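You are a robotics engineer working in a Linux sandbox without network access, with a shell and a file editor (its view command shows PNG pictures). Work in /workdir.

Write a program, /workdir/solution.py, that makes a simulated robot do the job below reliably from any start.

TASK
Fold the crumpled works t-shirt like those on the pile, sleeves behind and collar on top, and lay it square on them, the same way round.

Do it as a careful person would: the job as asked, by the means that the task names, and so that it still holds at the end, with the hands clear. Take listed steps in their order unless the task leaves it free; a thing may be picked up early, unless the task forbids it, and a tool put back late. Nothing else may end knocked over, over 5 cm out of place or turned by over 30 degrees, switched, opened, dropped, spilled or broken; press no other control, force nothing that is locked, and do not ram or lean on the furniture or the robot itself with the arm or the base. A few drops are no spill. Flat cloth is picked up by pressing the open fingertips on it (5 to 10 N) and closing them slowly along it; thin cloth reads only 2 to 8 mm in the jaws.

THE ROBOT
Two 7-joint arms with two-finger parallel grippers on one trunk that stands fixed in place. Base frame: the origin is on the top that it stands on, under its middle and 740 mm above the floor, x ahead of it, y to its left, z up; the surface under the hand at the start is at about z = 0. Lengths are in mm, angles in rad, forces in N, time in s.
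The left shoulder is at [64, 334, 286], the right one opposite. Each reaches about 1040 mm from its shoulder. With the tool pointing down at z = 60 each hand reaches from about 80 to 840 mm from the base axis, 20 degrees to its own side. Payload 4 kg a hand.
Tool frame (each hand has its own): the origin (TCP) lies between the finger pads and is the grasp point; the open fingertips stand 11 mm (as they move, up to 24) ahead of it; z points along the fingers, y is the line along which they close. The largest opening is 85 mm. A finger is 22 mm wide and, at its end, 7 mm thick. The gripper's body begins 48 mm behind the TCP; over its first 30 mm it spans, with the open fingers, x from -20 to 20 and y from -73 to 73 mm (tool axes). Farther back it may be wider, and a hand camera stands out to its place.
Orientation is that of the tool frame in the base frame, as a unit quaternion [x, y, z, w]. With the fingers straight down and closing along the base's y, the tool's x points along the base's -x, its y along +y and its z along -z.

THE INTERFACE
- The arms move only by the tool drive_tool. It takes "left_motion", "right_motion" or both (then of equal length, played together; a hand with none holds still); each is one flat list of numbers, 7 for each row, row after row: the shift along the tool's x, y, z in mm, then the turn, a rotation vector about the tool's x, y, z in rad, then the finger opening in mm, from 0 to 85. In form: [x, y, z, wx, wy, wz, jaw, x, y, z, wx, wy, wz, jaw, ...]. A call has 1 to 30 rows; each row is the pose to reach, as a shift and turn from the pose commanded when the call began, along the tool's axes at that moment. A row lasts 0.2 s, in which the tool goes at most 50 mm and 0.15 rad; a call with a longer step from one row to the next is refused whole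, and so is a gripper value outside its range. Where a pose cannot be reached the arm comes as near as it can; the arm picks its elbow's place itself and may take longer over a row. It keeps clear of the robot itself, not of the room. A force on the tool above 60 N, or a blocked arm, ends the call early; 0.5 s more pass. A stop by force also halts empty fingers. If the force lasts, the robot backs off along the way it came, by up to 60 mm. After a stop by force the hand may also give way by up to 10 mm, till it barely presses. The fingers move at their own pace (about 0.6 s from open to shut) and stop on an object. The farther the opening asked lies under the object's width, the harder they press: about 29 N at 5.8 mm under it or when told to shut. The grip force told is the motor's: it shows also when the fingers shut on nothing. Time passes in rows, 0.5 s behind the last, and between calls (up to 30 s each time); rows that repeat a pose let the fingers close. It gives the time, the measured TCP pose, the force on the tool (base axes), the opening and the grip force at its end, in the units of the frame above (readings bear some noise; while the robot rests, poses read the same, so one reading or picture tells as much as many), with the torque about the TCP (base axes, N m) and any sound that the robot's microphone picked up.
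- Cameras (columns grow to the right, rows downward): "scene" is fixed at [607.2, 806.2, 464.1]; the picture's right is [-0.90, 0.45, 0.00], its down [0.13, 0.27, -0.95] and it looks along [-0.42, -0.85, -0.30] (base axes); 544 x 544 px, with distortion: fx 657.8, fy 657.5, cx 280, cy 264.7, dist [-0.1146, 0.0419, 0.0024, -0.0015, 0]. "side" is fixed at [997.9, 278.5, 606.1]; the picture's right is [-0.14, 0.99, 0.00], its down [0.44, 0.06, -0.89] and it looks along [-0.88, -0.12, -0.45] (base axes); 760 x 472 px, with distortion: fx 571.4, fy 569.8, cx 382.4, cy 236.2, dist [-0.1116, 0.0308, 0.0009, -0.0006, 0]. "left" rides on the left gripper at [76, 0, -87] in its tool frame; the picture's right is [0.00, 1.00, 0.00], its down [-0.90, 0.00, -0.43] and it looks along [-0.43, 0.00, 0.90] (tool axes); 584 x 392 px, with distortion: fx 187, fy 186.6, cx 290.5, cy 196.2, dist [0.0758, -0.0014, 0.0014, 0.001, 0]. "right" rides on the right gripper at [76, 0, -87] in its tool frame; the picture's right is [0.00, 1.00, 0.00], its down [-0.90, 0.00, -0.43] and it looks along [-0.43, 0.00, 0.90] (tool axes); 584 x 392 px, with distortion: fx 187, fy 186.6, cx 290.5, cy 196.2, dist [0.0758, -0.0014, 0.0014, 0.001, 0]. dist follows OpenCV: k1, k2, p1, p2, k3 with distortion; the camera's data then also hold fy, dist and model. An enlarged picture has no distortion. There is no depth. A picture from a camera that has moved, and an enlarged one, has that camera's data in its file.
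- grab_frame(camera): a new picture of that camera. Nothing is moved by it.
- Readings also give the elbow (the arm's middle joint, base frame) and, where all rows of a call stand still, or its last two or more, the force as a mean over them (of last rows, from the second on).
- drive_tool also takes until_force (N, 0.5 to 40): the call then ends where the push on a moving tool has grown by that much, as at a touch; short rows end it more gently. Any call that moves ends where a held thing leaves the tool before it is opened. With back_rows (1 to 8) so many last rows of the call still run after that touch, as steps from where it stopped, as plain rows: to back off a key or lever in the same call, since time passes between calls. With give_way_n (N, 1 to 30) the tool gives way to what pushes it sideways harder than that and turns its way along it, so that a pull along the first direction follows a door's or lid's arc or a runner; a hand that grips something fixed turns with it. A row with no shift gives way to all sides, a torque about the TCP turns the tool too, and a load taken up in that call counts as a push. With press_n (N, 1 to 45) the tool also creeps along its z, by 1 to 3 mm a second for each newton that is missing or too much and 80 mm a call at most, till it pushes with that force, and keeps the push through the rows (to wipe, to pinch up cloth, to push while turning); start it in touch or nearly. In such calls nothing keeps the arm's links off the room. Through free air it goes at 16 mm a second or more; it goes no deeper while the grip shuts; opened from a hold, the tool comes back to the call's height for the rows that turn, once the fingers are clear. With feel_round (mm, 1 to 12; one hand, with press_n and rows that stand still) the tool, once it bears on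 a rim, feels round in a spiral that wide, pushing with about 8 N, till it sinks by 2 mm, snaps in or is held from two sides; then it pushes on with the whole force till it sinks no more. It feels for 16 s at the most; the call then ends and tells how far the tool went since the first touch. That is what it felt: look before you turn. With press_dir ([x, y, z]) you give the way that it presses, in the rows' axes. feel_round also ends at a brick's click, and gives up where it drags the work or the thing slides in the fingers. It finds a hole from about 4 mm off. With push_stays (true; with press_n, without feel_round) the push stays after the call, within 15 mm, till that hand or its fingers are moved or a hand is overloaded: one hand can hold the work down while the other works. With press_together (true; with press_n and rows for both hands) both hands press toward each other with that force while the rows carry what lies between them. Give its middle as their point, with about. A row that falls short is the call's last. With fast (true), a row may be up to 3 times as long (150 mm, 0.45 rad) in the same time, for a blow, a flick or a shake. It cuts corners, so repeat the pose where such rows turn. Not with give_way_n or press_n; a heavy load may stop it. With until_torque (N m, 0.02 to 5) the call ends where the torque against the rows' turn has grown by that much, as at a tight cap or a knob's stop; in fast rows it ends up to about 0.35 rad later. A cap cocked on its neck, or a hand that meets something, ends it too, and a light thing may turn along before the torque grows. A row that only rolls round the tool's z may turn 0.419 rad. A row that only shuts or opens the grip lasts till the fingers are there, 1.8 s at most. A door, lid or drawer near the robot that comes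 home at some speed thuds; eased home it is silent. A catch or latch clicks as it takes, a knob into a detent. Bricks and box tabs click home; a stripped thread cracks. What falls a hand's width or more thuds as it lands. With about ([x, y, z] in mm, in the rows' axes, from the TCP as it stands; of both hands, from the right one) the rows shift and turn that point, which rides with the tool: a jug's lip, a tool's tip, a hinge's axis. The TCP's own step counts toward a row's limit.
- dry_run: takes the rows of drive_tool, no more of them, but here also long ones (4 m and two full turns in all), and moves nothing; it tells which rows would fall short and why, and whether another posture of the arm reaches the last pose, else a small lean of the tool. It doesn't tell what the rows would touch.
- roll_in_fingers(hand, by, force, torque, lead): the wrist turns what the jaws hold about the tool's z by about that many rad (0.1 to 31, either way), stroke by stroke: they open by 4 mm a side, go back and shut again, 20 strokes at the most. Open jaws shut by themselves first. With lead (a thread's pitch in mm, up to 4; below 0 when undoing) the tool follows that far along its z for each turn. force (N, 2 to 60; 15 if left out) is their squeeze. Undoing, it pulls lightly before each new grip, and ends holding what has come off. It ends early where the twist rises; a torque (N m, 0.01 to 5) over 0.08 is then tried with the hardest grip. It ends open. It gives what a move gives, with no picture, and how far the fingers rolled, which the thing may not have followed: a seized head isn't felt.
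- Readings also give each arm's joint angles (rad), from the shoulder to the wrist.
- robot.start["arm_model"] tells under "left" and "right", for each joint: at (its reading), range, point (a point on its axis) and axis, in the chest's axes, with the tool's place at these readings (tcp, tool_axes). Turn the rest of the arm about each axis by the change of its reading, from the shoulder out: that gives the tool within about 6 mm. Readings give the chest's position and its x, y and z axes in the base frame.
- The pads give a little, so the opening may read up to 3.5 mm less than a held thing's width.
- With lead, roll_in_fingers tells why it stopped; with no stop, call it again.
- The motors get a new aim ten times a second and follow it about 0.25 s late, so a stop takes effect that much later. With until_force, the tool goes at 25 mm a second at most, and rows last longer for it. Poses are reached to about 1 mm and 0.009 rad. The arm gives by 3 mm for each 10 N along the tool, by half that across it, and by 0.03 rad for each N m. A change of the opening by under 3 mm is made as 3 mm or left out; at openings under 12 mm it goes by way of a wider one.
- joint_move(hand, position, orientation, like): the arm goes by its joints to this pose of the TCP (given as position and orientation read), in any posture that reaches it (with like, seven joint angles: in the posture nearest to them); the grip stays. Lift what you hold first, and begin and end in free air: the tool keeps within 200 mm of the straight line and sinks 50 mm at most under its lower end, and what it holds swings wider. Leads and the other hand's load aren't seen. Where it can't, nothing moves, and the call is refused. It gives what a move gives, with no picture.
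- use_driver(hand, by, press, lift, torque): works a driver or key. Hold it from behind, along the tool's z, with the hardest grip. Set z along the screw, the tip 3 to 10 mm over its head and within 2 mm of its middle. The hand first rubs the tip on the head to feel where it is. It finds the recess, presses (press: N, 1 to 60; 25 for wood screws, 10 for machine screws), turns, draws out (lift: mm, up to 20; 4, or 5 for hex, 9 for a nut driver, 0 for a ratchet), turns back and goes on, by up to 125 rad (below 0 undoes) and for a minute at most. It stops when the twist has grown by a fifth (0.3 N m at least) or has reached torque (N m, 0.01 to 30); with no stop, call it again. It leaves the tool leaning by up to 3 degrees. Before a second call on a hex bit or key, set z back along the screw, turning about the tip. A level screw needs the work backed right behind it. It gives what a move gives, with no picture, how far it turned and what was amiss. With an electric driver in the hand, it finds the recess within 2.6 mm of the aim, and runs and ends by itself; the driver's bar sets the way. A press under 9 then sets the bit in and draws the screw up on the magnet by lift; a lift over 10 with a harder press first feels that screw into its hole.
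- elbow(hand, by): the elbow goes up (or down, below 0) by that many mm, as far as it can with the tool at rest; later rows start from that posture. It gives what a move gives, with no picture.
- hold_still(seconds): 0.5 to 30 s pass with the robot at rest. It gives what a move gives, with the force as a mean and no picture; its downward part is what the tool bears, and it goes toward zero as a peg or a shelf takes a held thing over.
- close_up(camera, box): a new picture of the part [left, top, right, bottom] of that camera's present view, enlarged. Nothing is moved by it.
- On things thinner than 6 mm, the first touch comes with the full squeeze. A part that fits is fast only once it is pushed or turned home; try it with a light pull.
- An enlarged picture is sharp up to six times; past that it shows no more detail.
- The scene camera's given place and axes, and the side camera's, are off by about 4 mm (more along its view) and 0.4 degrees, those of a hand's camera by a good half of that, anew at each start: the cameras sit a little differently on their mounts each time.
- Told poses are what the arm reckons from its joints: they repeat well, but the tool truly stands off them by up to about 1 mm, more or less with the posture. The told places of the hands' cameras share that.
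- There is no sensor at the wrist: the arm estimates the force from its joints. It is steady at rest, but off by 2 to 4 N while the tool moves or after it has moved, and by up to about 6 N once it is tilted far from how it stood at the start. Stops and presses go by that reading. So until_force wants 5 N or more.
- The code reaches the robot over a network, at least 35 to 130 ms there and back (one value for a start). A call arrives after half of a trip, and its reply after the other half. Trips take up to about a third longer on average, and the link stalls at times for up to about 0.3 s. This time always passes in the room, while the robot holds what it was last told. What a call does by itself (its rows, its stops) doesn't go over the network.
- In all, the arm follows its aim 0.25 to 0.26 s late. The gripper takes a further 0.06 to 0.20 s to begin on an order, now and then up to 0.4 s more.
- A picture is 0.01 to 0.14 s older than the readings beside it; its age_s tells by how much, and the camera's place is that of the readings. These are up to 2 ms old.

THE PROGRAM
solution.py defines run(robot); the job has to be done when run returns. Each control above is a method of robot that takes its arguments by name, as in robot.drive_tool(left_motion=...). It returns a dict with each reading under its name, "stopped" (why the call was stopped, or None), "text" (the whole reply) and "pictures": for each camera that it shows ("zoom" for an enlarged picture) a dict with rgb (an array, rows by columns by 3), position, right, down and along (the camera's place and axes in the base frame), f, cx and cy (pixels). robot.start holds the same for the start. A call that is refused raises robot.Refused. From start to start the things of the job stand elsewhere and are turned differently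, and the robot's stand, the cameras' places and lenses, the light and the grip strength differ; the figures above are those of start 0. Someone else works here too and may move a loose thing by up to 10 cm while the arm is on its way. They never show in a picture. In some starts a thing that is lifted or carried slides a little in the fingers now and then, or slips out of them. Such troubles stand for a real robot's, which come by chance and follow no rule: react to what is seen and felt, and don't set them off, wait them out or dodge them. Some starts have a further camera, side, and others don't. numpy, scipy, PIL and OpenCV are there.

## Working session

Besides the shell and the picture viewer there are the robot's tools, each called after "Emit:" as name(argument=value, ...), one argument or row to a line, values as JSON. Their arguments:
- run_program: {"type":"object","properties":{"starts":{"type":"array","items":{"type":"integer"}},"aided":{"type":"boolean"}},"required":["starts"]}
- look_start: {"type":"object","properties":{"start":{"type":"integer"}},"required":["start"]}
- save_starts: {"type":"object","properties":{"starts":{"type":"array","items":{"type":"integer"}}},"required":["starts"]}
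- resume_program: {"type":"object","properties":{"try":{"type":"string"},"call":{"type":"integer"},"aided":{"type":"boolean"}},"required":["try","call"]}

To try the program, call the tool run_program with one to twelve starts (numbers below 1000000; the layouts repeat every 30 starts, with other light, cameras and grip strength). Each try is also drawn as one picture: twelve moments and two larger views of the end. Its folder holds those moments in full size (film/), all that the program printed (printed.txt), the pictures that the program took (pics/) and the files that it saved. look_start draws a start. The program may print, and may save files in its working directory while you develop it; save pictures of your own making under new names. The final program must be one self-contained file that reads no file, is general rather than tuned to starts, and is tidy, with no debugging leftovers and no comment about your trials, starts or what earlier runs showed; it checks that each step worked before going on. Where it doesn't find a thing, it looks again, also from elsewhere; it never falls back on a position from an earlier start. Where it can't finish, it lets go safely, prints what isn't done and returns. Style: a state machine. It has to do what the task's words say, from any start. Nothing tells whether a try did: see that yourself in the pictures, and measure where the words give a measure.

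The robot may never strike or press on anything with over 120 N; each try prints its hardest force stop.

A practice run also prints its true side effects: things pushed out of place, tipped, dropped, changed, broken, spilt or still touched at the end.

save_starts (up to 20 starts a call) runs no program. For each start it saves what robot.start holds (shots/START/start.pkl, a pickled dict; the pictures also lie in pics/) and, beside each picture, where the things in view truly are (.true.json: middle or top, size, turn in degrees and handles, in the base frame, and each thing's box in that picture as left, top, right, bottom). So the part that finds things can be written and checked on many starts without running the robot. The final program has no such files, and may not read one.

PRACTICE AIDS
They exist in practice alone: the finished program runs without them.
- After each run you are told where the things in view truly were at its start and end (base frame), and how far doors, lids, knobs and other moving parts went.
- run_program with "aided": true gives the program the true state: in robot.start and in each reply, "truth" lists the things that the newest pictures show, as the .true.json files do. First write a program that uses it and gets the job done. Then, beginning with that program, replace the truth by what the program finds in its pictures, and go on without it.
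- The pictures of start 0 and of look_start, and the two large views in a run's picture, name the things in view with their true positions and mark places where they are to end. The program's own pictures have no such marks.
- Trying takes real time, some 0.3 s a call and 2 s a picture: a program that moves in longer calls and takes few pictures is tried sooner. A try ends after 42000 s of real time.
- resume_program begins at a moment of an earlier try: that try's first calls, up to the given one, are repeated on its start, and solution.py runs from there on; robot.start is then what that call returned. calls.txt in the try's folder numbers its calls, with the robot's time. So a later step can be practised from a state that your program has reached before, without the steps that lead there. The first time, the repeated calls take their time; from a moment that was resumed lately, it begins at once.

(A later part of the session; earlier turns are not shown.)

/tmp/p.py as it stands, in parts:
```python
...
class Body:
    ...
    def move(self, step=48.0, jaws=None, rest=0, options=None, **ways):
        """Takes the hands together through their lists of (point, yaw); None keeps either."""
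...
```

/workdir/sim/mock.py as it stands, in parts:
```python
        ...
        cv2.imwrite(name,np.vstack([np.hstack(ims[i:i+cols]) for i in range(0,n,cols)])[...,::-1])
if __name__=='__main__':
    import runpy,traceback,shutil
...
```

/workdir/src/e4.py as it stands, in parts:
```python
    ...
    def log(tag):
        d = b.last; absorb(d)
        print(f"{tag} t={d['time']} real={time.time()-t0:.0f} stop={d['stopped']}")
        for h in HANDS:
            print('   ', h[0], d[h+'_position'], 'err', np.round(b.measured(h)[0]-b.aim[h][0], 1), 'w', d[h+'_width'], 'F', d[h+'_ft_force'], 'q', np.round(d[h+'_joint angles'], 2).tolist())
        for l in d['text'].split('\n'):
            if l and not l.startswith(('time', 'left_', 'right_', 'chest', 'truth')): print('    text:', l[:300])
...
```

Emit:
run_program(
  starts=[7,8,11,12,13,15,18,24,27,9,23,26],
  aided=true,
)

```text
start 7: the program ran to its end; ended at 165 s after 98 calls; force stops 3, the hardest at 91 N; side effects: wear tee on the floor; picture: runs/006_start7/film.png
truly, at the start (base frame, mm): works t-shirt middle [191.0, 38.0, 45.0], its own corners (two of the hem, then the upper outer ends) [[180.0, 42.0, 55.0], [185.0, -48.0, 1.0], [172.0, 19.0, 1.0], [315.0, 14.0, 1.0]], the middle of its top edge [228.0, 26.0, 4.0], 13% lying open; folded works t-shirt middle [530.0, 356.0, 29.0], turned 46.0 degrees; folded works t-shirt middle [522.0, 373.0, 9.0], turned 44.0 degrees
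truly, at the end (base frame, mm): works t-shirt middle [979.0, 232.0, -721.0], its own corners (two of the hem, then the upper outer ends) [[1006.0, 293.0, -703.0], [1054.0, 151.0, -735.0], [770.0, -41.0, -730.0], [1195.0, 394.0, -739.0]], the middle of its top edge [1018.0, 167.0, -738.0], 26% lying open; folded works t-shirt middle [533.0, 361.0, 29.0], turned 48.0 degrees; folded works t-shirt middle [524.0, 376.0, 9.0], turned 45.0 degrees

start 8: the program ran to its end; ended at 155 s after 94 calls; force stops 2, the hardest at 123 N; side effects: wear tee is still touched; picture: runs/006_start8/film.png
truly, at the start (base frame, mm): works t-shirt middle [197.0, 36.0, 45.0], its own corners (two of the hem, then the upper outer ends) [[187.0, 43.0, 55.0], [170.0, -46.0, 2.0], [174.0, 22.0, 1.0], [311.0, -17.0, 1.0]], the middle of its top edge [230.0, 16.0, 4.0], 13% lying open; folded works t-shirt middle [530.0, 356.0, 29.0], turned 46.0 degrees; folded works t-shirt middle [522.0, 373.0, 9.0], turned 44.0 degrees
truly, at the end (base frame, mm): works t-shirt middle [-38.0, 346.0, 37.0], its own corners (two of the hem, then the upper outer ends) [[-8.0, 448.0, 2.0], [115.0, 225.0, 2.0], [-21.0, 189.0, 17.0], [1.0, 408.0, 25.0]], the middle of its top edge [-11.0, 359.0, 47.0], 17% lying open; folded works t-shirt middle [530.0, 356.0, 29.0], turned 46.0 degrees; folded works t-shirt middle [522.0, 373.0, 9.0], turned 44.0 degrees

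start 11: the program ran to its end; ended at 150 s after 91 calls; force stops 2, the hardest at 101 N; side effects: none; picture: runs/006_start11/film.png
truly, at the start (base frame, mm): works t-shirt middle [194.0, 76.0, 45.0], its own corners (two of the hem, then the upper outer ends) [[183.0, 80.0, 55.0], [184.0, -10.0, 1.0], [174.0, 58.0, 1.0], [317.0, 46.0, 1.0]], the middle of its top edge [230.0, 62.0, 4.0], 13% lying open; folded works t-shirt middle [530.0, 356.0, 29.0], turned 46.0 degrees; folded works t-shirt middle [522.0, 373.0, 9.0], turned 44.0 degrees
truly, at the end (base frame, mm): works t-shirt middle [653.0, 304.0, 72.0], its own corners (two of the hem, then the upper outer ends) [[595.0, 269.0, 41.0], [733.0, 297.0, 27.0], [653.0, 287.0, 60.0], [667.0, 277.0, 40.0]], the middle of its top edge [556.0, 364.0, 42.0], 14% lying open; folded works t-shirt middle [531.0, 363.0, 29.0], turned 44.0 degrees; folded works t-shirt middle [525.0, 382.0, 9.0], turned 41.0 degrees

start 12: the program ran to its end; ended at 166 s after 104 calls; force stops 2, the hardest at 105 N; side effects: wear tee on the floor; picture: runs/006_start12/film.png
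truly, at the start (base frame, mm): works t-shirt middle [180.0, 16.0, 45.0], its own corners (two of the hem, then the upper outer ends) [[168.0, 17.0, 55.0], [198.0, -69.0, 1.0], [167.0, -8.0, 1.0], [306.0, 27.0, 1.0]], the middle of its top edge [219.0, 14.0, 4.0], 13% lying open; folded works t-shirt middle [530.0, 356.0, 29.0], turned 46.0 degrees; folded works t-shirt middle [522.0, 373.0, 9.0], turned 44.0 degrees
truly, at the end (base frame, mm): works t-shirt middle [669.0, 82.0, -704.0], its own corners (two of the hem, then the upper outer ends) [[576.0, 56.0, -731.0], [572.0, 41.0, -728.0], [633.0, 138.0, -696.0], [669.0, 117.0, -707.0]], the middle of its top edge [797.0, 54.0, -730.0], 16% lying open; folded works t-shirt middle [533.0, 378.0, 29.0], turned 51.0 degrees; folded works t-shirt middle [524.0, 376.0, 9.0], turned 46.0 degrees

start 13: the program ran to its end; ended at 158 s after 93 calls; force stops 3, the hardest at 90 N; side effects: wear tee on the floor; picture: runs/006_start13/film.png
truly, at the start (base frame, mm): works t-shirt middle [197.0, 28.0, 45.0], its own corners (two of the hem, then the upper outer ends) [[187.0, 35.0, 54.0], [167.0, -53.0, 1.0], [174.0, 15.0, 1.0], [309.0, -30.0, 1.0]], the middle of its top edge [229.0, 6.0, 4.0], 13% lying open; folded works t-shirt middle [530.0, 356.0, 29.0], turned 46.0 degrees; folded works t-shirt middle [522.0, 373.0, 9.0], turned 44.0 degrees
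truly, at the end (base frame, mm): works t-shirt middle [788.0, 136.0, -726.0], its own corners (two of the hem, then the upper outer ends) [[873.0, 206.0, -722.0], [868.0, 114.0, -739.0], [607.0, -165.0, -739.0], [1006.0, 264.0, -727.0]], the middle of its top edge [761.0, 50.0, -738.0], 32% lying open; folded works t-shirt middle [530.0, 356.0, 29.0], turned 46.0 degrees; folded works t-shirt middle [522.0, 373.0, 9.0], turned 44.0 degrees

start 15: the program ran to its end; ended at 157 s after 91 calls; force stops 0; side effects: none; picture: runs/006_start15/film.png
truly, at the start (base frame, mm): works t-shirt middle [182.0, 20.0, 45.0], its own corners (two of the hem, then the upper outer ends) [[170.0, 18.0, 55.0], [218.0, -59.0, 1.0], [175.0, -6.0, 1.0], [302.0, 59.0, 1.0]], the middle of its top edge [220.0, 27.0, 4.0], 13% lying open; folded works t-shirt middle [530.0, 356.0, 29.0], turned 46.0 degrees; folded works t-shirt middle [522.0, 373.0, 9.0], turned 44.0 degrees
truly, at the end (base frame, mm): works t-shirt middle [627.0, 373.0, 29.0], its own corners (two of the hem, then the upper outer ends) [[311.0, 332.0, 2.0], [664.0, 212.0, 7.0], [682.0, 658.0, 4.0], [707.0, 187.0, -125.0]], the middle of its top edge [781.0, 483.0, 2.0], 35% lying open; folded works t-shirt middle [529.0, 359.0, 29.0], turned 46.0 degrees; folded works t-shirt middle [521.0, 376.0, 9.0], turned 43.0 degrees

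start 18: the program ran to its end; ended at 155 s after 101 calls; force stops 0; side effects: none; picture: runs/006_start18/film.png
truly, at the start (base frame, mm): works t-shirt middle [201.0, -30.0, 45.0], its own corners (two of the hem, then the upper outer ends) [[190.0, -27.0, 55.0], [197.0, -117.0, 2.0], [183.0, -50.0, 1.0], [326.0, -52.0, 1.0]], the middle of its top edge [238.0, -42.0, 4.0], 13% lying open; folded works t-shirt middle [530.0, 356.0, 29.0], turned 46.0 degrees; folded works t-shirt middle [522.0, 373.0, 9.0], turned 44.0 degrees
truly, at the end (base frame, mm): works t-shirt middle [769.0, 518.0, 24.0], its own corners (two of the hem, then the upper outer ends) [[641.0, 603.0, 33.0], [744.0, 499.0, 36.0], [707.0, 664.0, 1.0], [823.0, 514.0, 1.0]], the middle of its top edge [655.0, 522.0, 2.0], 20% lying open; folded works t-shirt middle [530.0, 357.0, 29.0], turned 46.0 degrees; folded works t-shirt middle [522.0, 374.0, 9.0], turned 44.0 degrees

start 24: the program ran to its end; ended at 151 s after 90 calls; force stops 0; side effects: wear tee on the floor; picture: runs/006_start24/film.png
truly, at the start (base frame, mm): works t-shirt middle [194.0, 64.0, 45.0], its own corners (two of the hem, then the upper outer ends) [[184.0, 71.0, 55.0], [168.0, -18.0, 1.0], [171.0, 50.0, 1.0], [309.0, 12.0, 1.0]], the middle of its top edge [227.0, 44.0, 4.0], 13% lying open; folded works t-shirt middle [530.0, 356.0, 29.0], turned 46.0 degrees
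truly, at the end (base frame, mm): works t-shirt middle [800.0, 124.0, -711.0], its own corners (two of the hem, then the upper outer ends) [[745.0, 73.0, -681.0], [922.0, 290.0, -729.0], [795.0, 62.0, -739.0], [799.0, 177.0, -685.0]], the middle of its top edge [768.0, 202.0, -707.0], 17% lying open; folded works t-shirt middle [533.0, 368.0, 29.0], turned 48.0 degrees; folded works t-shirt middle [525.0, 383.0, 9.0], turned 45.0 degrees

start 27: the program ran to its end; ended at 164 s after 93 calls; force stops 3, the hardest at 85 N; side effects: wear tee on the floor; picture: runs/006_start27/film.png
truly, at the start (base frame, mm): works t-shirt middle [207.0, 99.0, 45.0], its own corners (two of the hem, then the upper outer ends) [[195.0, 101.0, 55.0], [216.0, 13.0, 1.0], [192.0, 77.0, 1.0], [333.0, 97.0, 1.0]], the middle of its top edge [246.0, 93.0, 4.0], 13% lying open; folded works t-shirt middle [530.0, 356.0, 29.0], turned 46.0 degrees
truly, at the end (base frame, mm): works t-shirt middle [774.0, 68.0, -723.0], its own corners (two of the hem, then the upper outer ends) [[865.0, 137.0, -705.0], [881.0, 14.0, -734.0], [572.0, -192.0, -739.0], [1006.0, 205.0, -723.0]], the middle of its top edge [753.0, 16.0, -738.0], 27% lying open; folded works t-shirt middle [537.0, 369.0, 29.0], turned 48.0 degrees; folded works t-shirt middle [527.0, 381.0, 9.0], turned 46.0 degrees

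start 9: the program ran to its end; ended at 128 s after 108 calls; force stops 20, the hardest at 90 N; side effects: wear tee on the floor; picture: runs/006_start9/film.png
truly, at the start (base frame, mm): works t-shirt middle [193.0, -37.0, 45.0], its own corners (two of the hem, then the upper outer ends) [[183.0, -31.0, 55.0], [164.0, -119.0, 1.0], [170.0, -51.0, 1.0], [306.0, -94.0, 1.0]], the middle of its top edge [225.0, -59.0, 4.0], 13% lying open; folded works t-shirt middle [565.0, 320.0, 29.0], turned 46.0 degrees; folded works t-shirt middle [557.0, 337.0, 9.0], turned 44.0 degrees
truly, at the end (base frame, mm): folded works t-shirt middle [565.0, 320.0, 29.0], turned 46.0 degrees; folded works t-shirt middle [557.0, 337.0, 9.0], turned 44.0 degrees

start 23: the program ran to its end; ended at 151 s after 93 calls; force stops 3, the hardest at 91 N; side effects: wear tee on the floor; picture: runs/006_start23/film.png
truly, at the start (base frame, mm): works t-shirt middle [207.0, -58.0, 45.0], its own corners (two of the hem, then the upper outer ends) [[196.0, -55.0, 55.0], [209.0, -144.0, 2.0], [190.0, -78.0, 1.0], [333.0, -70.0, 1.0]], the middle of its top edge [245.0, -66.0, 4.0], 13% lying open; folded works t-shirt middle [459.0, 285.0, 29.0], turned 46.0 degrees
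truly, at the end (base frame, mm): works t-shirt middle [519.0, -59.0, -725.0], its own corners (two of the hem, then the upper outer ends) [[334.0, -38.0, -728.0], [285.0, -159.0, -716.0], [382.0, -191.0, -698.0], [787.0, 184.0, -732.0]], the middle of its top edge [583.0, -100.0, -738.0], 33% lying open; folded works t-shirt middle [441.0, 286.0, 29.0], turned 56.0 degrees; folded works t-shirt middle [430.0, 295.0, 9.0], turned 52.0 degrees

start 26: the program ran to its end; ended at 155 s after 93 calls; force stops 2, the hardest at 89 N; side effects: none; picture: runs/006_start26/film.png
truly, at the start (base frame, mm): works t-shirt middle [197.0, -35.0, 45.0], its own corners (two of the hem, then the upper outer ends) [[186.0, -38.0, 55.0], [237.0, -112.0, 1.0], [191.0, -61.0, 1.0], [316.0, 8.0, 1.0]], the middle of its top edge [235.0, -27.0, 4.0], 13% lying open
truly, at the end (base frame, mm): works t-shirt middle [461.0, 239.0, 45.0], its own corners (two of the hem, then the upper outer ends) [[495.0, 306.0, 41.0], [352.0, 329.0, 74.0], [423.0, 376.0, 40.0], [515.0, 155.0, 82.0]], the middle of its top edge [556.0, 283.0, 70.0], 28% lying open; folded works t-shirt middle [500.0, 324.0, 29.0], turned 44.0 degrees; folded works t-shirt middle [480.0, 327.0, 9.0], turned 42.0 degrees
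```

```bash
cd /workdir; ls runs/006_start7 runs/006_start7/pics | tr '\n' ' '; sed 's/\.0\b//g' runs/006_start7/log.txt | cut -c1-210 | head -125
```

```text
runs/006_start7: calls.txt film film.png log.txt pics printed.txt solution.py  runs/006_start7/pics: 000_left.json 000_left.png 000_right.json 000_right.png 000_scene.json 000_scene.png 000_side.json 000_side.png 005_left.json 005_left.png 012_right.json 012_right.png 013_left.json 013_left.png 014_side.json 014_side.png 015_scene.json 015_scene.png 019_right.json 019_right.png 020_side.json 020_side.png 021_scene.json 021_scene.png 026_right.json 026_right.png 029_side.json 029_side.png 030_scene.json 030_scene.png 031_left.json 031_left.png 032_right.json 032_right.png 039_right.json 039_right.png 040_side.json 040_side.png 041_scene.json 041_scene.png 046_right.json 046_right.png 049_side.json 049_side.png 050_scene.json 050_scene.png 051_left.json 051_left.png 052_right.json 052_right.png 054_side.json 054_side.png 055_scene.json 055_scene.png 056_left.json 056_left.png 057_right.json 057_right.png 065_left.json 065_left.png 066_right.json 066_right.png 067_side.json 067_side.png 068_scene.json 068_scene.png 069_zoom.json 069_zoom.png 076_left.json 076_left.png 077_right.json 077_right.png 079_side.json 079_side.png 080_scene.json 080_scene.png 081_left.json 081_left.png 082_right.json 082_right.png 088_left.json 088_left.png 089_right.json 089_right.png 090_side.json 090_side.png 091_scene.json 091_scene.png 092_zoom.json 092_zoom.png 098_left.json 098_left.png 099_right.json 099_right.png 103_side.json 103_side.png 104_scene.json 104_scene.png 105_left.json 105_left.png 106_right.json 106_right.png 108_side.json 108_side.png 109_scene.json 109_scene.png 112_left.json 112_left.png 113_right.json 113_right.png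 114_side.json 114_side.png 115_scene.json 115_scene.png 116_zoom.json 116_zoom.png VAR 0 left along False wide 60
park t=6.6 real=17 stop=None
    l [477.9, 259.4, 308.2] err [ 0.  -0.1  0. ] w 85.1 F [-0.3, 0.2, 0.1] q [-0.62, 0.65, -1.41, 1.49, 0.64, 1.54, 2.36]
    r [380.2, -329.8, 329.8] err [0. 0. 0.] w 85.1 F [0.1, -1.7, 0.6] q [-0.6, 0.06, -0.63, 1.74, 0.03, 1.35, 0.48]
above t=16.4 real=43 stop=None
    l [303.1, 16, 260] err [0. 0. 0.] w 85.1 F [0.1, 1.7, 0.1] q [0.9, 0.26, -0.02, 1.71, 0.01, 1.17, -0.73]
    r [380.3, -329.7, 329.8] err [0.1 0.1 0. ] w 85.1 F [0, -1.7, 0.5] q [-0.6, 0.06, -0.63, 1.74, 0.03, 1.35, 0.48]
    T [[180, 42, 55], [185, -48, 1], [172, 19, 1], [315, 14, 1]] [228, 26, 4] 0.13 133 pile [530, 356, 29] 46
    pinch left [303.  16.   2.] -0.19 lean 0
down t=18.4 real=79 stop=None
    l [303.3, 15.8, 33.7] err [ 0.1 -0.5 -0.3] w 50.4 F [-0.3, 2.1, 0.1] q [0.89, 0.64, -0.02, 2.02, 0.01, 0.48, -0.73]
    r [380.2, -329.7, 329.8] err [0.  0.1 0. ] w 85.1 F [0, -1.6, 0.5] q [-0.6, 0.06, -0.63, 1.74, 0.03, 1.35, 0.48]
    text: left joints allow a turn about the tool's z of: [4.887, -3.491]
press t=20.2 real=189 stop=None
    l [303.2, 15.3, 26.2] err [0. 0. 0.] w 50.4 F [0, 0.4, 5.7] q [0.9, 0.66, -0.01, 2.02, 0.01, 0.46, -0.74]
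    r [380.3, -329.7, 329.8] err [0.1 0.1 0. ] w 85.1 F [0, -1.7, 0.5] q [-0.6, 0.06, -0.63, 1.74, 0.03, 1.35, 0.48]
    text: left joints allow a turn about the tool's z of: [4.887, -3.491]
shut t=23.1 real=368 stop=None
    l [303.3, 15.9, 28.2] err [0. 0. 0.] w 4.8 F [0.8, 1.8, 6.5] q [0.9, 0.66, -0.01, 2.03, 0.01, 0.46, -0.73]
    r [380.2, -329.7, 329.8] err [0.  0.1 0. ] w 85.1 F [0, -1.7, 0.5] q [-0.6, 0.06, -0.63, 1.74, 0.03, 1.35, 0.48]
    text: left joints allow a turn about the tool's z of: [4.887, -3.491]
hang t=28.8 real=720 stop=None
    l [301.1, -61.5, 927] err [ 1.1 -1.5 -3. ] w 4.4 F [-1.8, 1.6, 1.2] q [0.83, -0.05, -0.15, 0.64, -0.04, 1.11, 0.02]
    r [380.3, -329.7, 329.8] err [0.1 0.1 0. ] w 85.1 F [-0.1, -1.7, 0.4] q [-0.6, 0.06, -0.63, 1.74, 0.03, 1.35, 0.48]
    text: left joints allow a turn about the tool's z of: [2.967, -2.967]
    text: right joints allow a turn about the tool's z of: [3.491, -2.618]
    T [[288, -87, 753], [254, -162, 619], [294, -139, 307], [312, -81, 943]] [375, -154, 657] 0.08 948 pile [530, 356, 29] 46
diag 636 span 636 low 2
lay t=33.9 real=963 stop=None
    l [300.7, 208.3, 380.9] err [ 0.7 -1.7 -2.1] w 4.4 F [0.1, 0.8, -1.5] q [0.59, -0.11, 0.1, 1.72, 0.01, 1.53, -0.18]
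    r [380.3, -329.8, 329.8] err [0.1 0.  0. ] w 85.1 F [0, -1.7, 0.4] q [-0.6, 0.06, -0.63, 1.74, 0.03, 1.35, 0.48]
    text: left joints allow a turn about the tool's z of: [3.316, -2.793]
hover t=37.8 real=1122 stop=None
    l [300.7, 208.3, 380.7] err [ 0.7 -1.7 -2.3] w 4.4 F [0, 0.8, -1.4] q [0.59, -0.11, 0.1, 1.72, 0.01, 1.53, -0.18]
    r [301, -59.3, 259.5] err [ 1.   0.7 -0.5] w 85.1 F [0.4, 2.2, 0] q [0.35, 0.24, -0.61, 1.8, 0.15, 1.16, -2.58]
    text: right joints allow a turn about the tool's z of: [0.524, -6.283]
    T [[284, 167, 219], [396, 183, 84], [306, -77, 6], [319, 201, 361]] [348, 214, 98] 0.18 379 pile [530, 356, 29] 46
    seen tip [295. -84.   8.] true [306. -77.   6.]
    pinch right [290. -59.   2.] -1.57 lean 0
down t=40.1 real=1235 stop=None
    l [300.7, 208.3, 380.6] err [ 0.7 -1.7 -2.4] w 4.4 F [0.1, 0.8, -1.5] q [0.59, -0.11, 0.1, 1.72, 0.01, 1.53, -0.18]
    r [290.1, -59.8, 31.4] err [ 0.2 -0.7 -0.6] w 60.5 F [0, 0.2, 0.1] q [0.73, 0.61, -0.18, 2.15, 0.26, 0.4, -2.69]
    text: right joints allow a turn about the tool's z of: [1.745, -6.283]
press t=41.9 real=1329 stop=None
    l [300.7, 208.3, 380.7] err [ 0.7 -1.7 -2.3] w 4.4 F [0, 0.8, -1.5] q [0.59, -0.11, 0.1, 1.72, 0.01, 1.53, -0.18]
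    r [290.7, -59, 21.3] err [0. 0. 0.] w 60.5 F [-1.1, 0.2, 5.9] q [0.74, 0.64, -0.16, 2.15, 0.26, 0.37, -2.7]
    text: right joints allow a turn about the tool's z of: [1.745, -6.283]
shut t=45.1 real=1518 stop=None
    l [300.7, 208.3, 380.7] err [ 0.7 -1.7 -2.3] w 4.4 F [0.1, 0.9, -1.5] q [0.59, -0.11, 0.1, 1.72, 0.01, 1.53, -0.18]
    r [290.9, -59, 26.5] err [0. 0. 0.] w 4 F [0, 1.7, 5.7] q [0.74, 0.63, -0.16, 2.15, 0.26, 0.38, -2.69]
    text: right joints allow a turn about the tool's z of: [1.745, -6.283]
    T [[284, 167, 219], [399, 183, 86], [291, -79, 5], [319, 201, 361]] [351, 212, 99] 0.16 379 pile [530, 356, 29] 46
diag t=50.4 real=1833 stop=None
    l [411.5, 391.9, 617.8] err [ 1.5 -3.7 -2.2] w 4.4 F [-0.1, -2.2, -0.2] q [0.32, -0.04, 0.46, 0.93, 0.03, 1.84, 0.46]
    r [410.3, -176.5, 619.6] err [ 0.3  0.3 -0.4] w 4 F [1.2, 3.7, -2.1] q [0.18, 0.04, -0.24, 0.85, 0.01, 1.84, -0.12]
    text: left joints allow a turn about the tool's z of: [2.618, -3.491]
    text: right joints allow a turn about the tool's z of: [2.793, -3.142]
    T [[392, 246, 587], [462, 140, 438], [434, -167, 608], [436, 386, 606]] [446, 150, 501] 0.16 628 pile [530, 356, 29] 46
drop 12
lay2 t=54.8 real=2156 stop=stopped in row 16 (left hand): the force on the tool passed its limit at 82 N (the readings are from after the stop); the commanded pose is now the measured one
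    l [383.6, 596.6, 32.1] err [0. 0. 0.] w 4.4 F [0, -1, 7.4] q [-0.39, 0.7, 0.45, 1.97, -0.56, 0.58, 1.52]
    r [384.9, 33, 30.1] err [0. 0. 0.] w 4 F [-2.5, 2.5, 2.1] q [0.65, 0.79, -0.28, 1.73, 0.31, 0.65, -0.8]
    text: left joints allow a turn about the tool's z of: [3.142, -5.236]
    text: right joints allow a turn about the tool's z of: [3.491, -4.538]
    text: stops so far: 1, the hardest at 82 N
    text: stopped in row 16 (left hand): the force on the tool passed its limit at 82 N (the readings are from after the stop); the commanded pose is now the measured one
lay2 again t=55.9 real=2270 stop=stopped in row 3 (left hand): the force on the tool passed its limit at 75 N (the readings are from after the stop); the commanded pose is now the measured one
    l [378.4, 596.6, 32.3] err [0. 0. 0.] w 4.4 F [-0.2, -3.1, 4.9] q [-0.44, 0.67, 0.4, 2.03, -0.59, 0.5, 1.57]
    r [367.2, 18.2, 41.2] err [0. 0. 0.] w 4 F [-0.3, 3.6, 0.6] q [0.65, 0.73, -0.28, 1.82, 0.3, 0.6, -0.81]
    text: left joints allow a turn about the tool's z of: [3.142, -5.236]
    text: right joints allow a turn about the tool's z of: [3.491, -4.538]
    text: stops so far: 2, the hardest at 82 N
    text: stopped in row 3 (left hand): the force on the tool passed its limit at 75 N (the readings are from after the stop); the commanded pose is now the measured one
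let go t=57.4 real=2400 stop=None
    l [378.1, 597.8, 31.9] err [-0.3  1.2 -0.4] w 4.4 F [0.2, -1.1, 6] q [-0.44, 0.67, 0.39, 2.03, -0.59, 0.5, 1.57]
    r [366.5, 16.3, 39.7] err [-0.7 -1.9 -1.5] w 70.4 F [0.1, 1.1, -0.8] q [0.65, 0.73, -0.28, 1.81, 0.3, 0.61, -0.81]
    text: right joints allow a turn about the tool's z of: [3.491, -4.538]
    text: stops so far: 2, the hardest at 82 N
rise t=58.6 real=2500 stop=None
    l [378.1, 597.8, 31.9] err [-0.3  1.2 -0.4] w 4.4 F [0.1, -1, 6.1] q [-0.44, 0.67, 0.39, 2.03, -0.59, 0.5, 1.57]
    r [366.1, -23.1, 170.6] err [-1.1 -1.3 -0.6] w 70 F [2.2, -0.9, 1.2] q [0.53, 0.48, -0.36, 1.74, 0.19, 0.96, -0.67]
    text: right joints allow a turn about the tool's z of: [3.665, -4.538]
    text: stops so far: 2, the hardest at 82 N
hover t=59.9 real=2600 stop=None
    l [378.1, 597.8, 31.9] err [-0.3  1.2 -0.4] w 4.4 F [0.1, -1, 5.9] q [-0.44, 0.67, 0.39, 2.03, -0.59, 0.49, 1.57]
    r [410.2, 35, 258.5] err [ 0.2  0.  -1.5] w 85.1 F [-1, 0.7, -0.3] q [0.64, 0.53, -0.28, 1.32, 0.14, 1.32, -0.92]
    text: right joints allow a turn about the tool's z of: [2.967, -4.538]
    text: stops so far: 2, the hardest at 82 N
    T [[338, 466, 64], [425, 335, 41], [357, 29, 23], [399, 591, 16]] [424, 359, 47] 0.22 74 pile [530, 356, 29] 46
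    seen tip [403. 224.   8.] true [357.  29.  23.]
    pinch right [342.  29.   2.] 0 lean 0
down t=62.2 real=2792 stop=None
    l [378.1, 597.8, 31.9] err [-0.3  1.2 -0.4] w 4.4 F [0.1, -1, 5.9] q [-0.44, 0.67, 0.39, 2.03, -0.59, 0.5, 1.57]
    r [340.6, 27.6, 30.2] err [-1.4 -1.4 -1.8] w 60.5 F [1.4, 1.1, -1.2] q [0.76, 0.74, -0.22, 1.81, 0.25, 0.62, -1.12]
    text: right joints allow a turn about the tool's z of: [3.142, -4.887]
    text: stops so far: 2, the hardest at 82 N
press t=64 real=2958 stop=None
    l [378.1, 597.8, 31.9] err [-0.3  1.2 -0.4] w 4.4 F [0.1, -1, 5.9] q [-0.44, 0.67, 0.39, 2.03, -0.59, 0.5, 1.57]
    r [340.8, 27.9, 24.2] err [0. 0. 0.] w 60.5 F [-1, -0.4, 6.8] q [0.76, 0.76, -0.21, 1.82, 0.25, 0.6, -1.12]
    text: right joints allow a turn about the tool's z of: [3.142, -4.887]
    text: stops so far: 2, the hardest at 82 N
shut t=66.9 real=3261 stop=None
    l [378.1, 597.7, 31.9] err [-0.3  1.1 -0.4] w 4.4 F [0.2, -1.2, 5.9] q [-0.44, 0.67, 0.39, 2.03, -0.59, 0.5, 1.57]
    r [340.9, 30.1, 29.9] err [0. 0. 0.] w 4.8 F [0.1, 3.7, 7.9] q [0.77, 0.74, -0.21, 1.81, 0.25, 0.61, -1.13]
    text: right joints allow a turn about the tool's z of: [3.142, -4.887]
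    text: stops so far: 2, the hardest at 82 N
    T [[337, 464, 63], [425, 335, 41], [349, 32, 21], [399, 591, 16]] [424, 357, 46] 0.22 72 pile [530, 356, 29] 46
T t=72.1 real=3658 stop=None
    l [713.7, 618.8, 697] err [ 1.3 -4.5 -3. ] w 4 F [-5, -3.3, -0.5] q [-0.18, 0.42, 0.56, 0.65, -0.41, 1.01, 1.36]
    r [269.9, 175.8, 693.6] err [ 7.2  2.2 -6.4] w 4.4 F [7.6, 6, -3.5] q [1.07, 0.22, -0.18, 0.62, 0.07, 1.5, -2]
    text: left joints allow a turn about the tool's z of: [1.745, -4.538]
    text: right joints allow a turn about the tool's z of: [1.047, -5.236]
    text: stops so far: 2, the hardest at 82 N
    T [[604, 537, 672], [579, 421, 521], [280, 177, 686], [739, 608, 694]] [558, 421, 613] 0.17 700 pile [530, 356, 29] 46
drop 103.5
taut t=74.9 real=3848 stop=stopped in row 1 (left hand): the force on the tool changed by as much as was asked; the commanded pose now lies on the row's line, as far along as the tool got
    l [733.1, 633.4, 701.6] err [0. 0. 0.] w 4 F [-6.8, -3.9, -0.1] q [-0.21, 0.45, 0.54, 0.63, -0.44, 0.94, 1.38]
    r [277.4, 178.1, 690.7] err [14.7  4.5 -9.3] w 4.4 F [8.4, 5.8, -3.9] q [1.07, 0.23, -0.18, 0.62, 0.09, 1.49, -2]
    text: left joints allow a turn about the tool's z of: [1.745, -4.538]
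    text: stops so far: 2, the hardest at 82 N
    text: stopped in row 1 (left hand): the force on the tool changed by as much as was asked; the commanded pose now lies on the row's line, as far along as the tool got
    T [[623, 549, 672], [607, 435, 531], [287, 179, 683], [758, 623, 700]] [578, 424, 632] 0.18 704 pile [530, 356, 29] 46
drop 98.5 half 313.9045393636227
rough t=80.4 real=4190 stop=stopped in row 22 (right hand): the force on the tool passed its limit at 91 N (the readings are from after the stop); the commanded pose is now the measured one
    l [793.1, 561.4, 31.1] err [0. 0. 0.] w 4 F [-2.3, -2.6, 3.5] q [-0.26, 1.4, 0.41, 0.24, -0.39, 1.39, 1.13]
```

View /workdir/runs/006_start7/film.png

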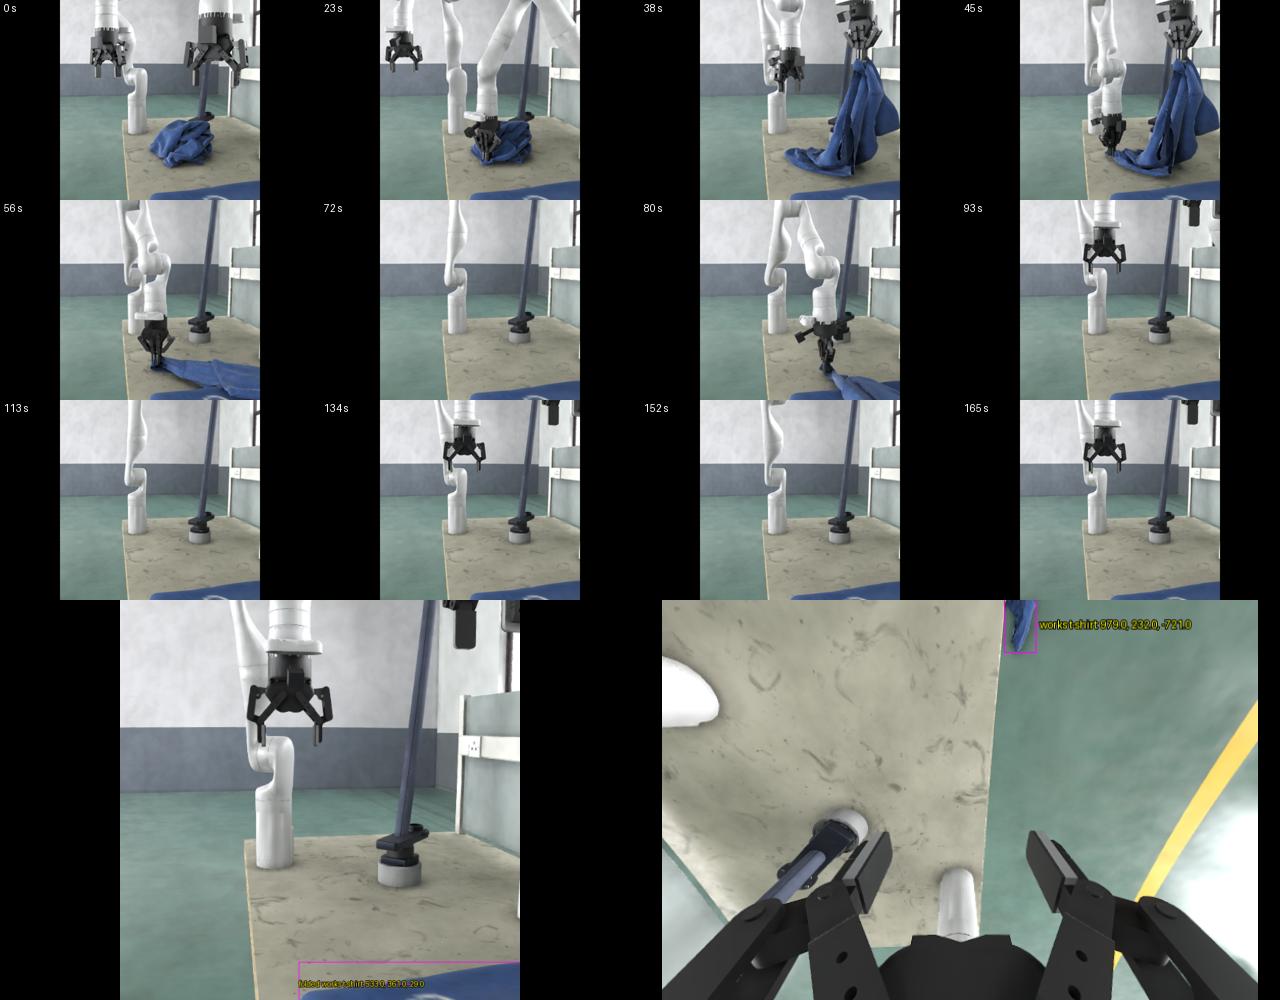

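```bash
cd /workdir
python3 - <<'E'
import re,ast
for s in [7,8,11,12,13,15,18,24,27,9,23,26]:
    L=open(f'runs/006_start{s}/log.txt').read().split('\n'); print('==',s,L[0]); tag=''; w=['','']
    for l in L:
        if re.match(r'^[a-zT]\w*( \w+)? t=',l): tag=l.split(' t=')[0]
        m=re.match(r'    ([lr]) \[(.*?)\].* w (\S+)',l)
        if m: w[m[1]=='r']=f"{m[1]}z{float(m[2].split(',')[2]):.0f}/w{m[3]}"
        if l.startswith('    T') and tag in('hang','diag','T','hang2'):
            print(' ',tag,*w,l[6:l.index(' pile')].replace('.0','').replace(', ',','))
E
```

```text
== 7 VAR 0 left along False wide 60
  hang lz927/w4.4 rz330/w85.1 [[288,-87,753],[254,-162,619],[294,-139,307],[312,-81,943]] [375,-154,657] 08 948
  diag lz618/w4.4 rz620/w4.0 [[392,246,587],[462,140,438],[434,-167,608],[436,386,606]] [446,150,501] 0.16 628
  T lz697/w4.0 rz694/w4.4 [[604,537,672],[579,421,521],[280,177,686],[739,608,694]] [558,421,613] 0.17 700
  hang2 lz795/w0.0 rz798/w0.0 [[1006,293,-703],[1054,151,-735],[770,-41,-730],[1195,394,-739]] [1018,167,-738] 0.26 -665
== 8 VAR 1 right along False wide 60
  hang lz330/w85.2 rz927/w3.2 [[351,215,756],[286,266,629],[335,179,255],[315,178,941]] [295,257,578] 08 941
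  diag lz620/w8.0 rz621/w3.2 [[443,-94,567],[440,-58,363],[404,351,586],[435,-256,613]] [346,109,565] 0.16 637
  hang2 lz795/w0.0 rz795/w0.0 [[-8,448,2],[115,225,2],[-21,189,17],[1,408,25]] [-11,359,47] 0.17 129
== 11 VAR 2 left along True wide 60
  hang lz928/w3.9 rz330/w85.1 [[294,-153,386],[336,2,160],[343,-68,250],[311,-72,944]] [366,-145,581] 0.1 944
  diag lz616/w5.5 rz619/w7.1 [[380,50,275],[436,-222,580],[414,-220,612],[436,468,609]] [443,110,568] 0.18 636
  T lz696/w3.9 rz696/w3.2 [[483,397,327],[210,209,518],[311,251,376],[753,656,709]] [571,506,445] 0.12 709
  hang2 lz791/w3.2 rz793/w3.9 [[621,557,193],[263,347,265],[303,351,754],[656,705,660]] [526,570,766] 0.13 816
== 12 VAR 3 right along True wide 60
  hang lz330/w85.3 rz926/w4.1 [[323,172,754],[316,289,631],[390,212,310],[312,184,942]] [302,272,659] 08 948
  diag lz616/w6.8 rz618/w3.5 [[439,-78,526],[363,49,509],[442,338,600],[434,-224,606]] [353,63,493] 0.2 619
  hang2 lz800/w0.0 rz797/w0.0 [[314,330,292],[377,319,322],[338,282,667],[332,388,565]] [370,275,799] 08 909
== 13 VAR 4 left along False wide 40
  hang lz928/w4.0 rz330/w85.1 [[285,-76,752],[376,-139,623],[247,-120,304],[311,-82,942]] [367,-129,647] 08 950
  diag lz619/w4.0 rz618/w4.0 [[397,253,585],[450,163,412],[434,-172,591],[434,389,606]] [439,160,480] 0.16 625
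  T lz699/w3.5 rz694/w4.5 [[618,529,673],[590,433,515],[282,177,666],[738,612,696]] [536,397,579] 0.18 702
== 15 VAR 5 right along False wide 40
  hang lz330/w85.1 rz926/w3.5 [[321,206,392],[259,204,179],[310,109,299],[315,182,944]] [375,198,641] 09 953
  diag lz618/w5.5 rz616/w3.5 [[394,117,291],[433,369,566],[443,210,175],[439,-302,601]] [441,-131,284] 0.16 616
  T lz700/w6.8 rz696/w3.5 [[335,278,197],[625,594,168],[760,613,656],[282,180,674]] [569,417,597] 0.15 704
  hang2 lz796/w6.8 rz796/w5.3 [[321,339,774],[382,461,454],[667,684,759],[449,408,317]] [647,618,568] 0.14 828
== 18 VAR 6 left along True wide 40
  hang lz927/w4.4 rz330/w85.2 [[269,-107,383],[404,-10,153],[319,-32,252],[310,-75,940]] [319,-163,582] 09 942
  hang2 lz796/w2.4 rz795/w0.0 [[646,622,777],[602,666,357],[709,646,50],[692,641,295]] [585,536,155] 07 817
== 24 VAR 7 right along True wide 40
  hang lz330/w85.1 rz926/w3.9 [[245,117,391],[346,292,164],[307,98,295],[310,170,944]] [391,186,646] 0.1 951
  diag lz619/w6.0 rz616/w3.9 [[382,94,270],[431,412,572],[411,170,213],[429,-315,612]] [421,-167,354] 0.16 624
  T lz697/w6.4 rz697/w3.9 [[390,294,212],[698,602,231],[731,640,692],[277,186,699]] [545,406,567] 0.11 724
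  hang2 lz796/w3.2 rz794/w2.8 [[352,344,814],[633,622,794],[647,650,292],[325,357,339]] [483,441,199] 09 821
== 27 VAR 8 left along False wide 80
  hang lz930/w4.5 rz330/w85.2 [[282,-75,756],[372,-131,623],[261,-135,308],[306,-76,946]] [371,-121,655] 08 952
  diag lz618/w4.5 rz617/w3.9 [[391,254,576],[463,123,473],[431,-167,598],[433,392,606]] [449,161,483] 0.17 624
  T lz698/w4.5 rz696/w4.8 [[613,536,663],[581,402,547],[281,179,679],[738,612,696]] [557,408,574] 0.18 705
  hang2 lz796/w0.0 rz793/w0.0 [[865,137,-705],[881,14,-734],[572,-192,-739],[1006,205,-723]] [753,16,-738] 0.27 -678
== 9 VAR 9 right along False wide 80
  hang lz330/w85.3 rz926/w4.3 [[322,160,752],[328,282,633],[380,161,307],[330,183,931]] [323,263,652] 08 942
  diag lz617/w4.3 rz618/w4.3 [[383,-113,552],[446,-97,334],[428,329,597],[434,-231,581]] [373,102,543] 0.17 630
== 23 VAR 10 left along True wide 80
  hang lz928/w3.6 rz330/w85.1 [[245,-104,385],[316,-42,162],[282,-73,252],[308,-71,941]] [360,-144,580] 09 944
  diag lz615/w3.6 rz619/w5.0 [[366,65,280],[419,-221,594],[406,-212,593],[432,475,605]] [462,148,466] 0.22 618
  T lz696/w3.6 rz697/w4.0 [[308,285,424],[157,97,608],[175,87,699],[678,582,701]] [464,320,571] 0.17 706
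  hang2 lz796/w0.0 rz797/w0.0 [[334,-38,-728],[285,-159,-716],[382,-191,-698],[787,184,-732]] [583,-100,-738] 0.33 -671
== 26 VAR 11 right along True wide 80
  hang lz330/w85.3 rz926/w4.3 [[331,169,749],[295,272,627],[396,203,308],[309,176,943]] [298,259,654] 08 947
  diag lz618/w4.1 rz620/w4.1 [[415,-135,78],[473,321,112],[451,340,623],[430,-228,614]] [382,95,458] 0.14 632
  hang2 lz798/w0.0 rz796/w7.3 [[254,256,706],[343,308,681],[240,313,445],[289,218,233]] [256,352,344] 08 848
```

```bash
cd /workdir; cat > mont.py <<'E'
import sys,cv2,glob,numpy as np
def mont(files,out='v/a.png',cols=4,w=450,h=330):
    ims=[]
    for f in files:
        im=cv2.imread(f) if isinstance(f,str) else f; k=min(w/im.shape[1],h/im.shape[0]); im=cv2.resize(im,None,fx=k,fy=k,interpolation=cv2.INTER_AREA if k<1 else cv2.INTER_CUBIC)[:h,:w]
        c=np.zeros((h,w,3),'u1'); c[:im.shape[0],:im.shape[1]]=im
        if isinstance(f,str): cv2.putText(c,f.replace('runs/','').replace('pics/','').replace('.png','').replace('start',''),(3,14),0,.45,(0,0,255))
        ims.append(c)
    while len(ims)%cols: ims.append(ims[0]*0)
    cv2.imwrite(out,np.vstack([np.hstack(ims[i:i+cols]) for i in range(0,len(ims),cols)]))
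if __name__=='__main__': mont(sys.argv[2:],cols=int(sys.argv[1]),w=1800//int(sys.argv[1]),h=1260//int(sys.argv[1]))
E
python3 mont.py 3 runs/006_start7/pics/{005_left,020_side,021_scene,029_side,051_left,052_right}.png
```

```text
(no output)
```

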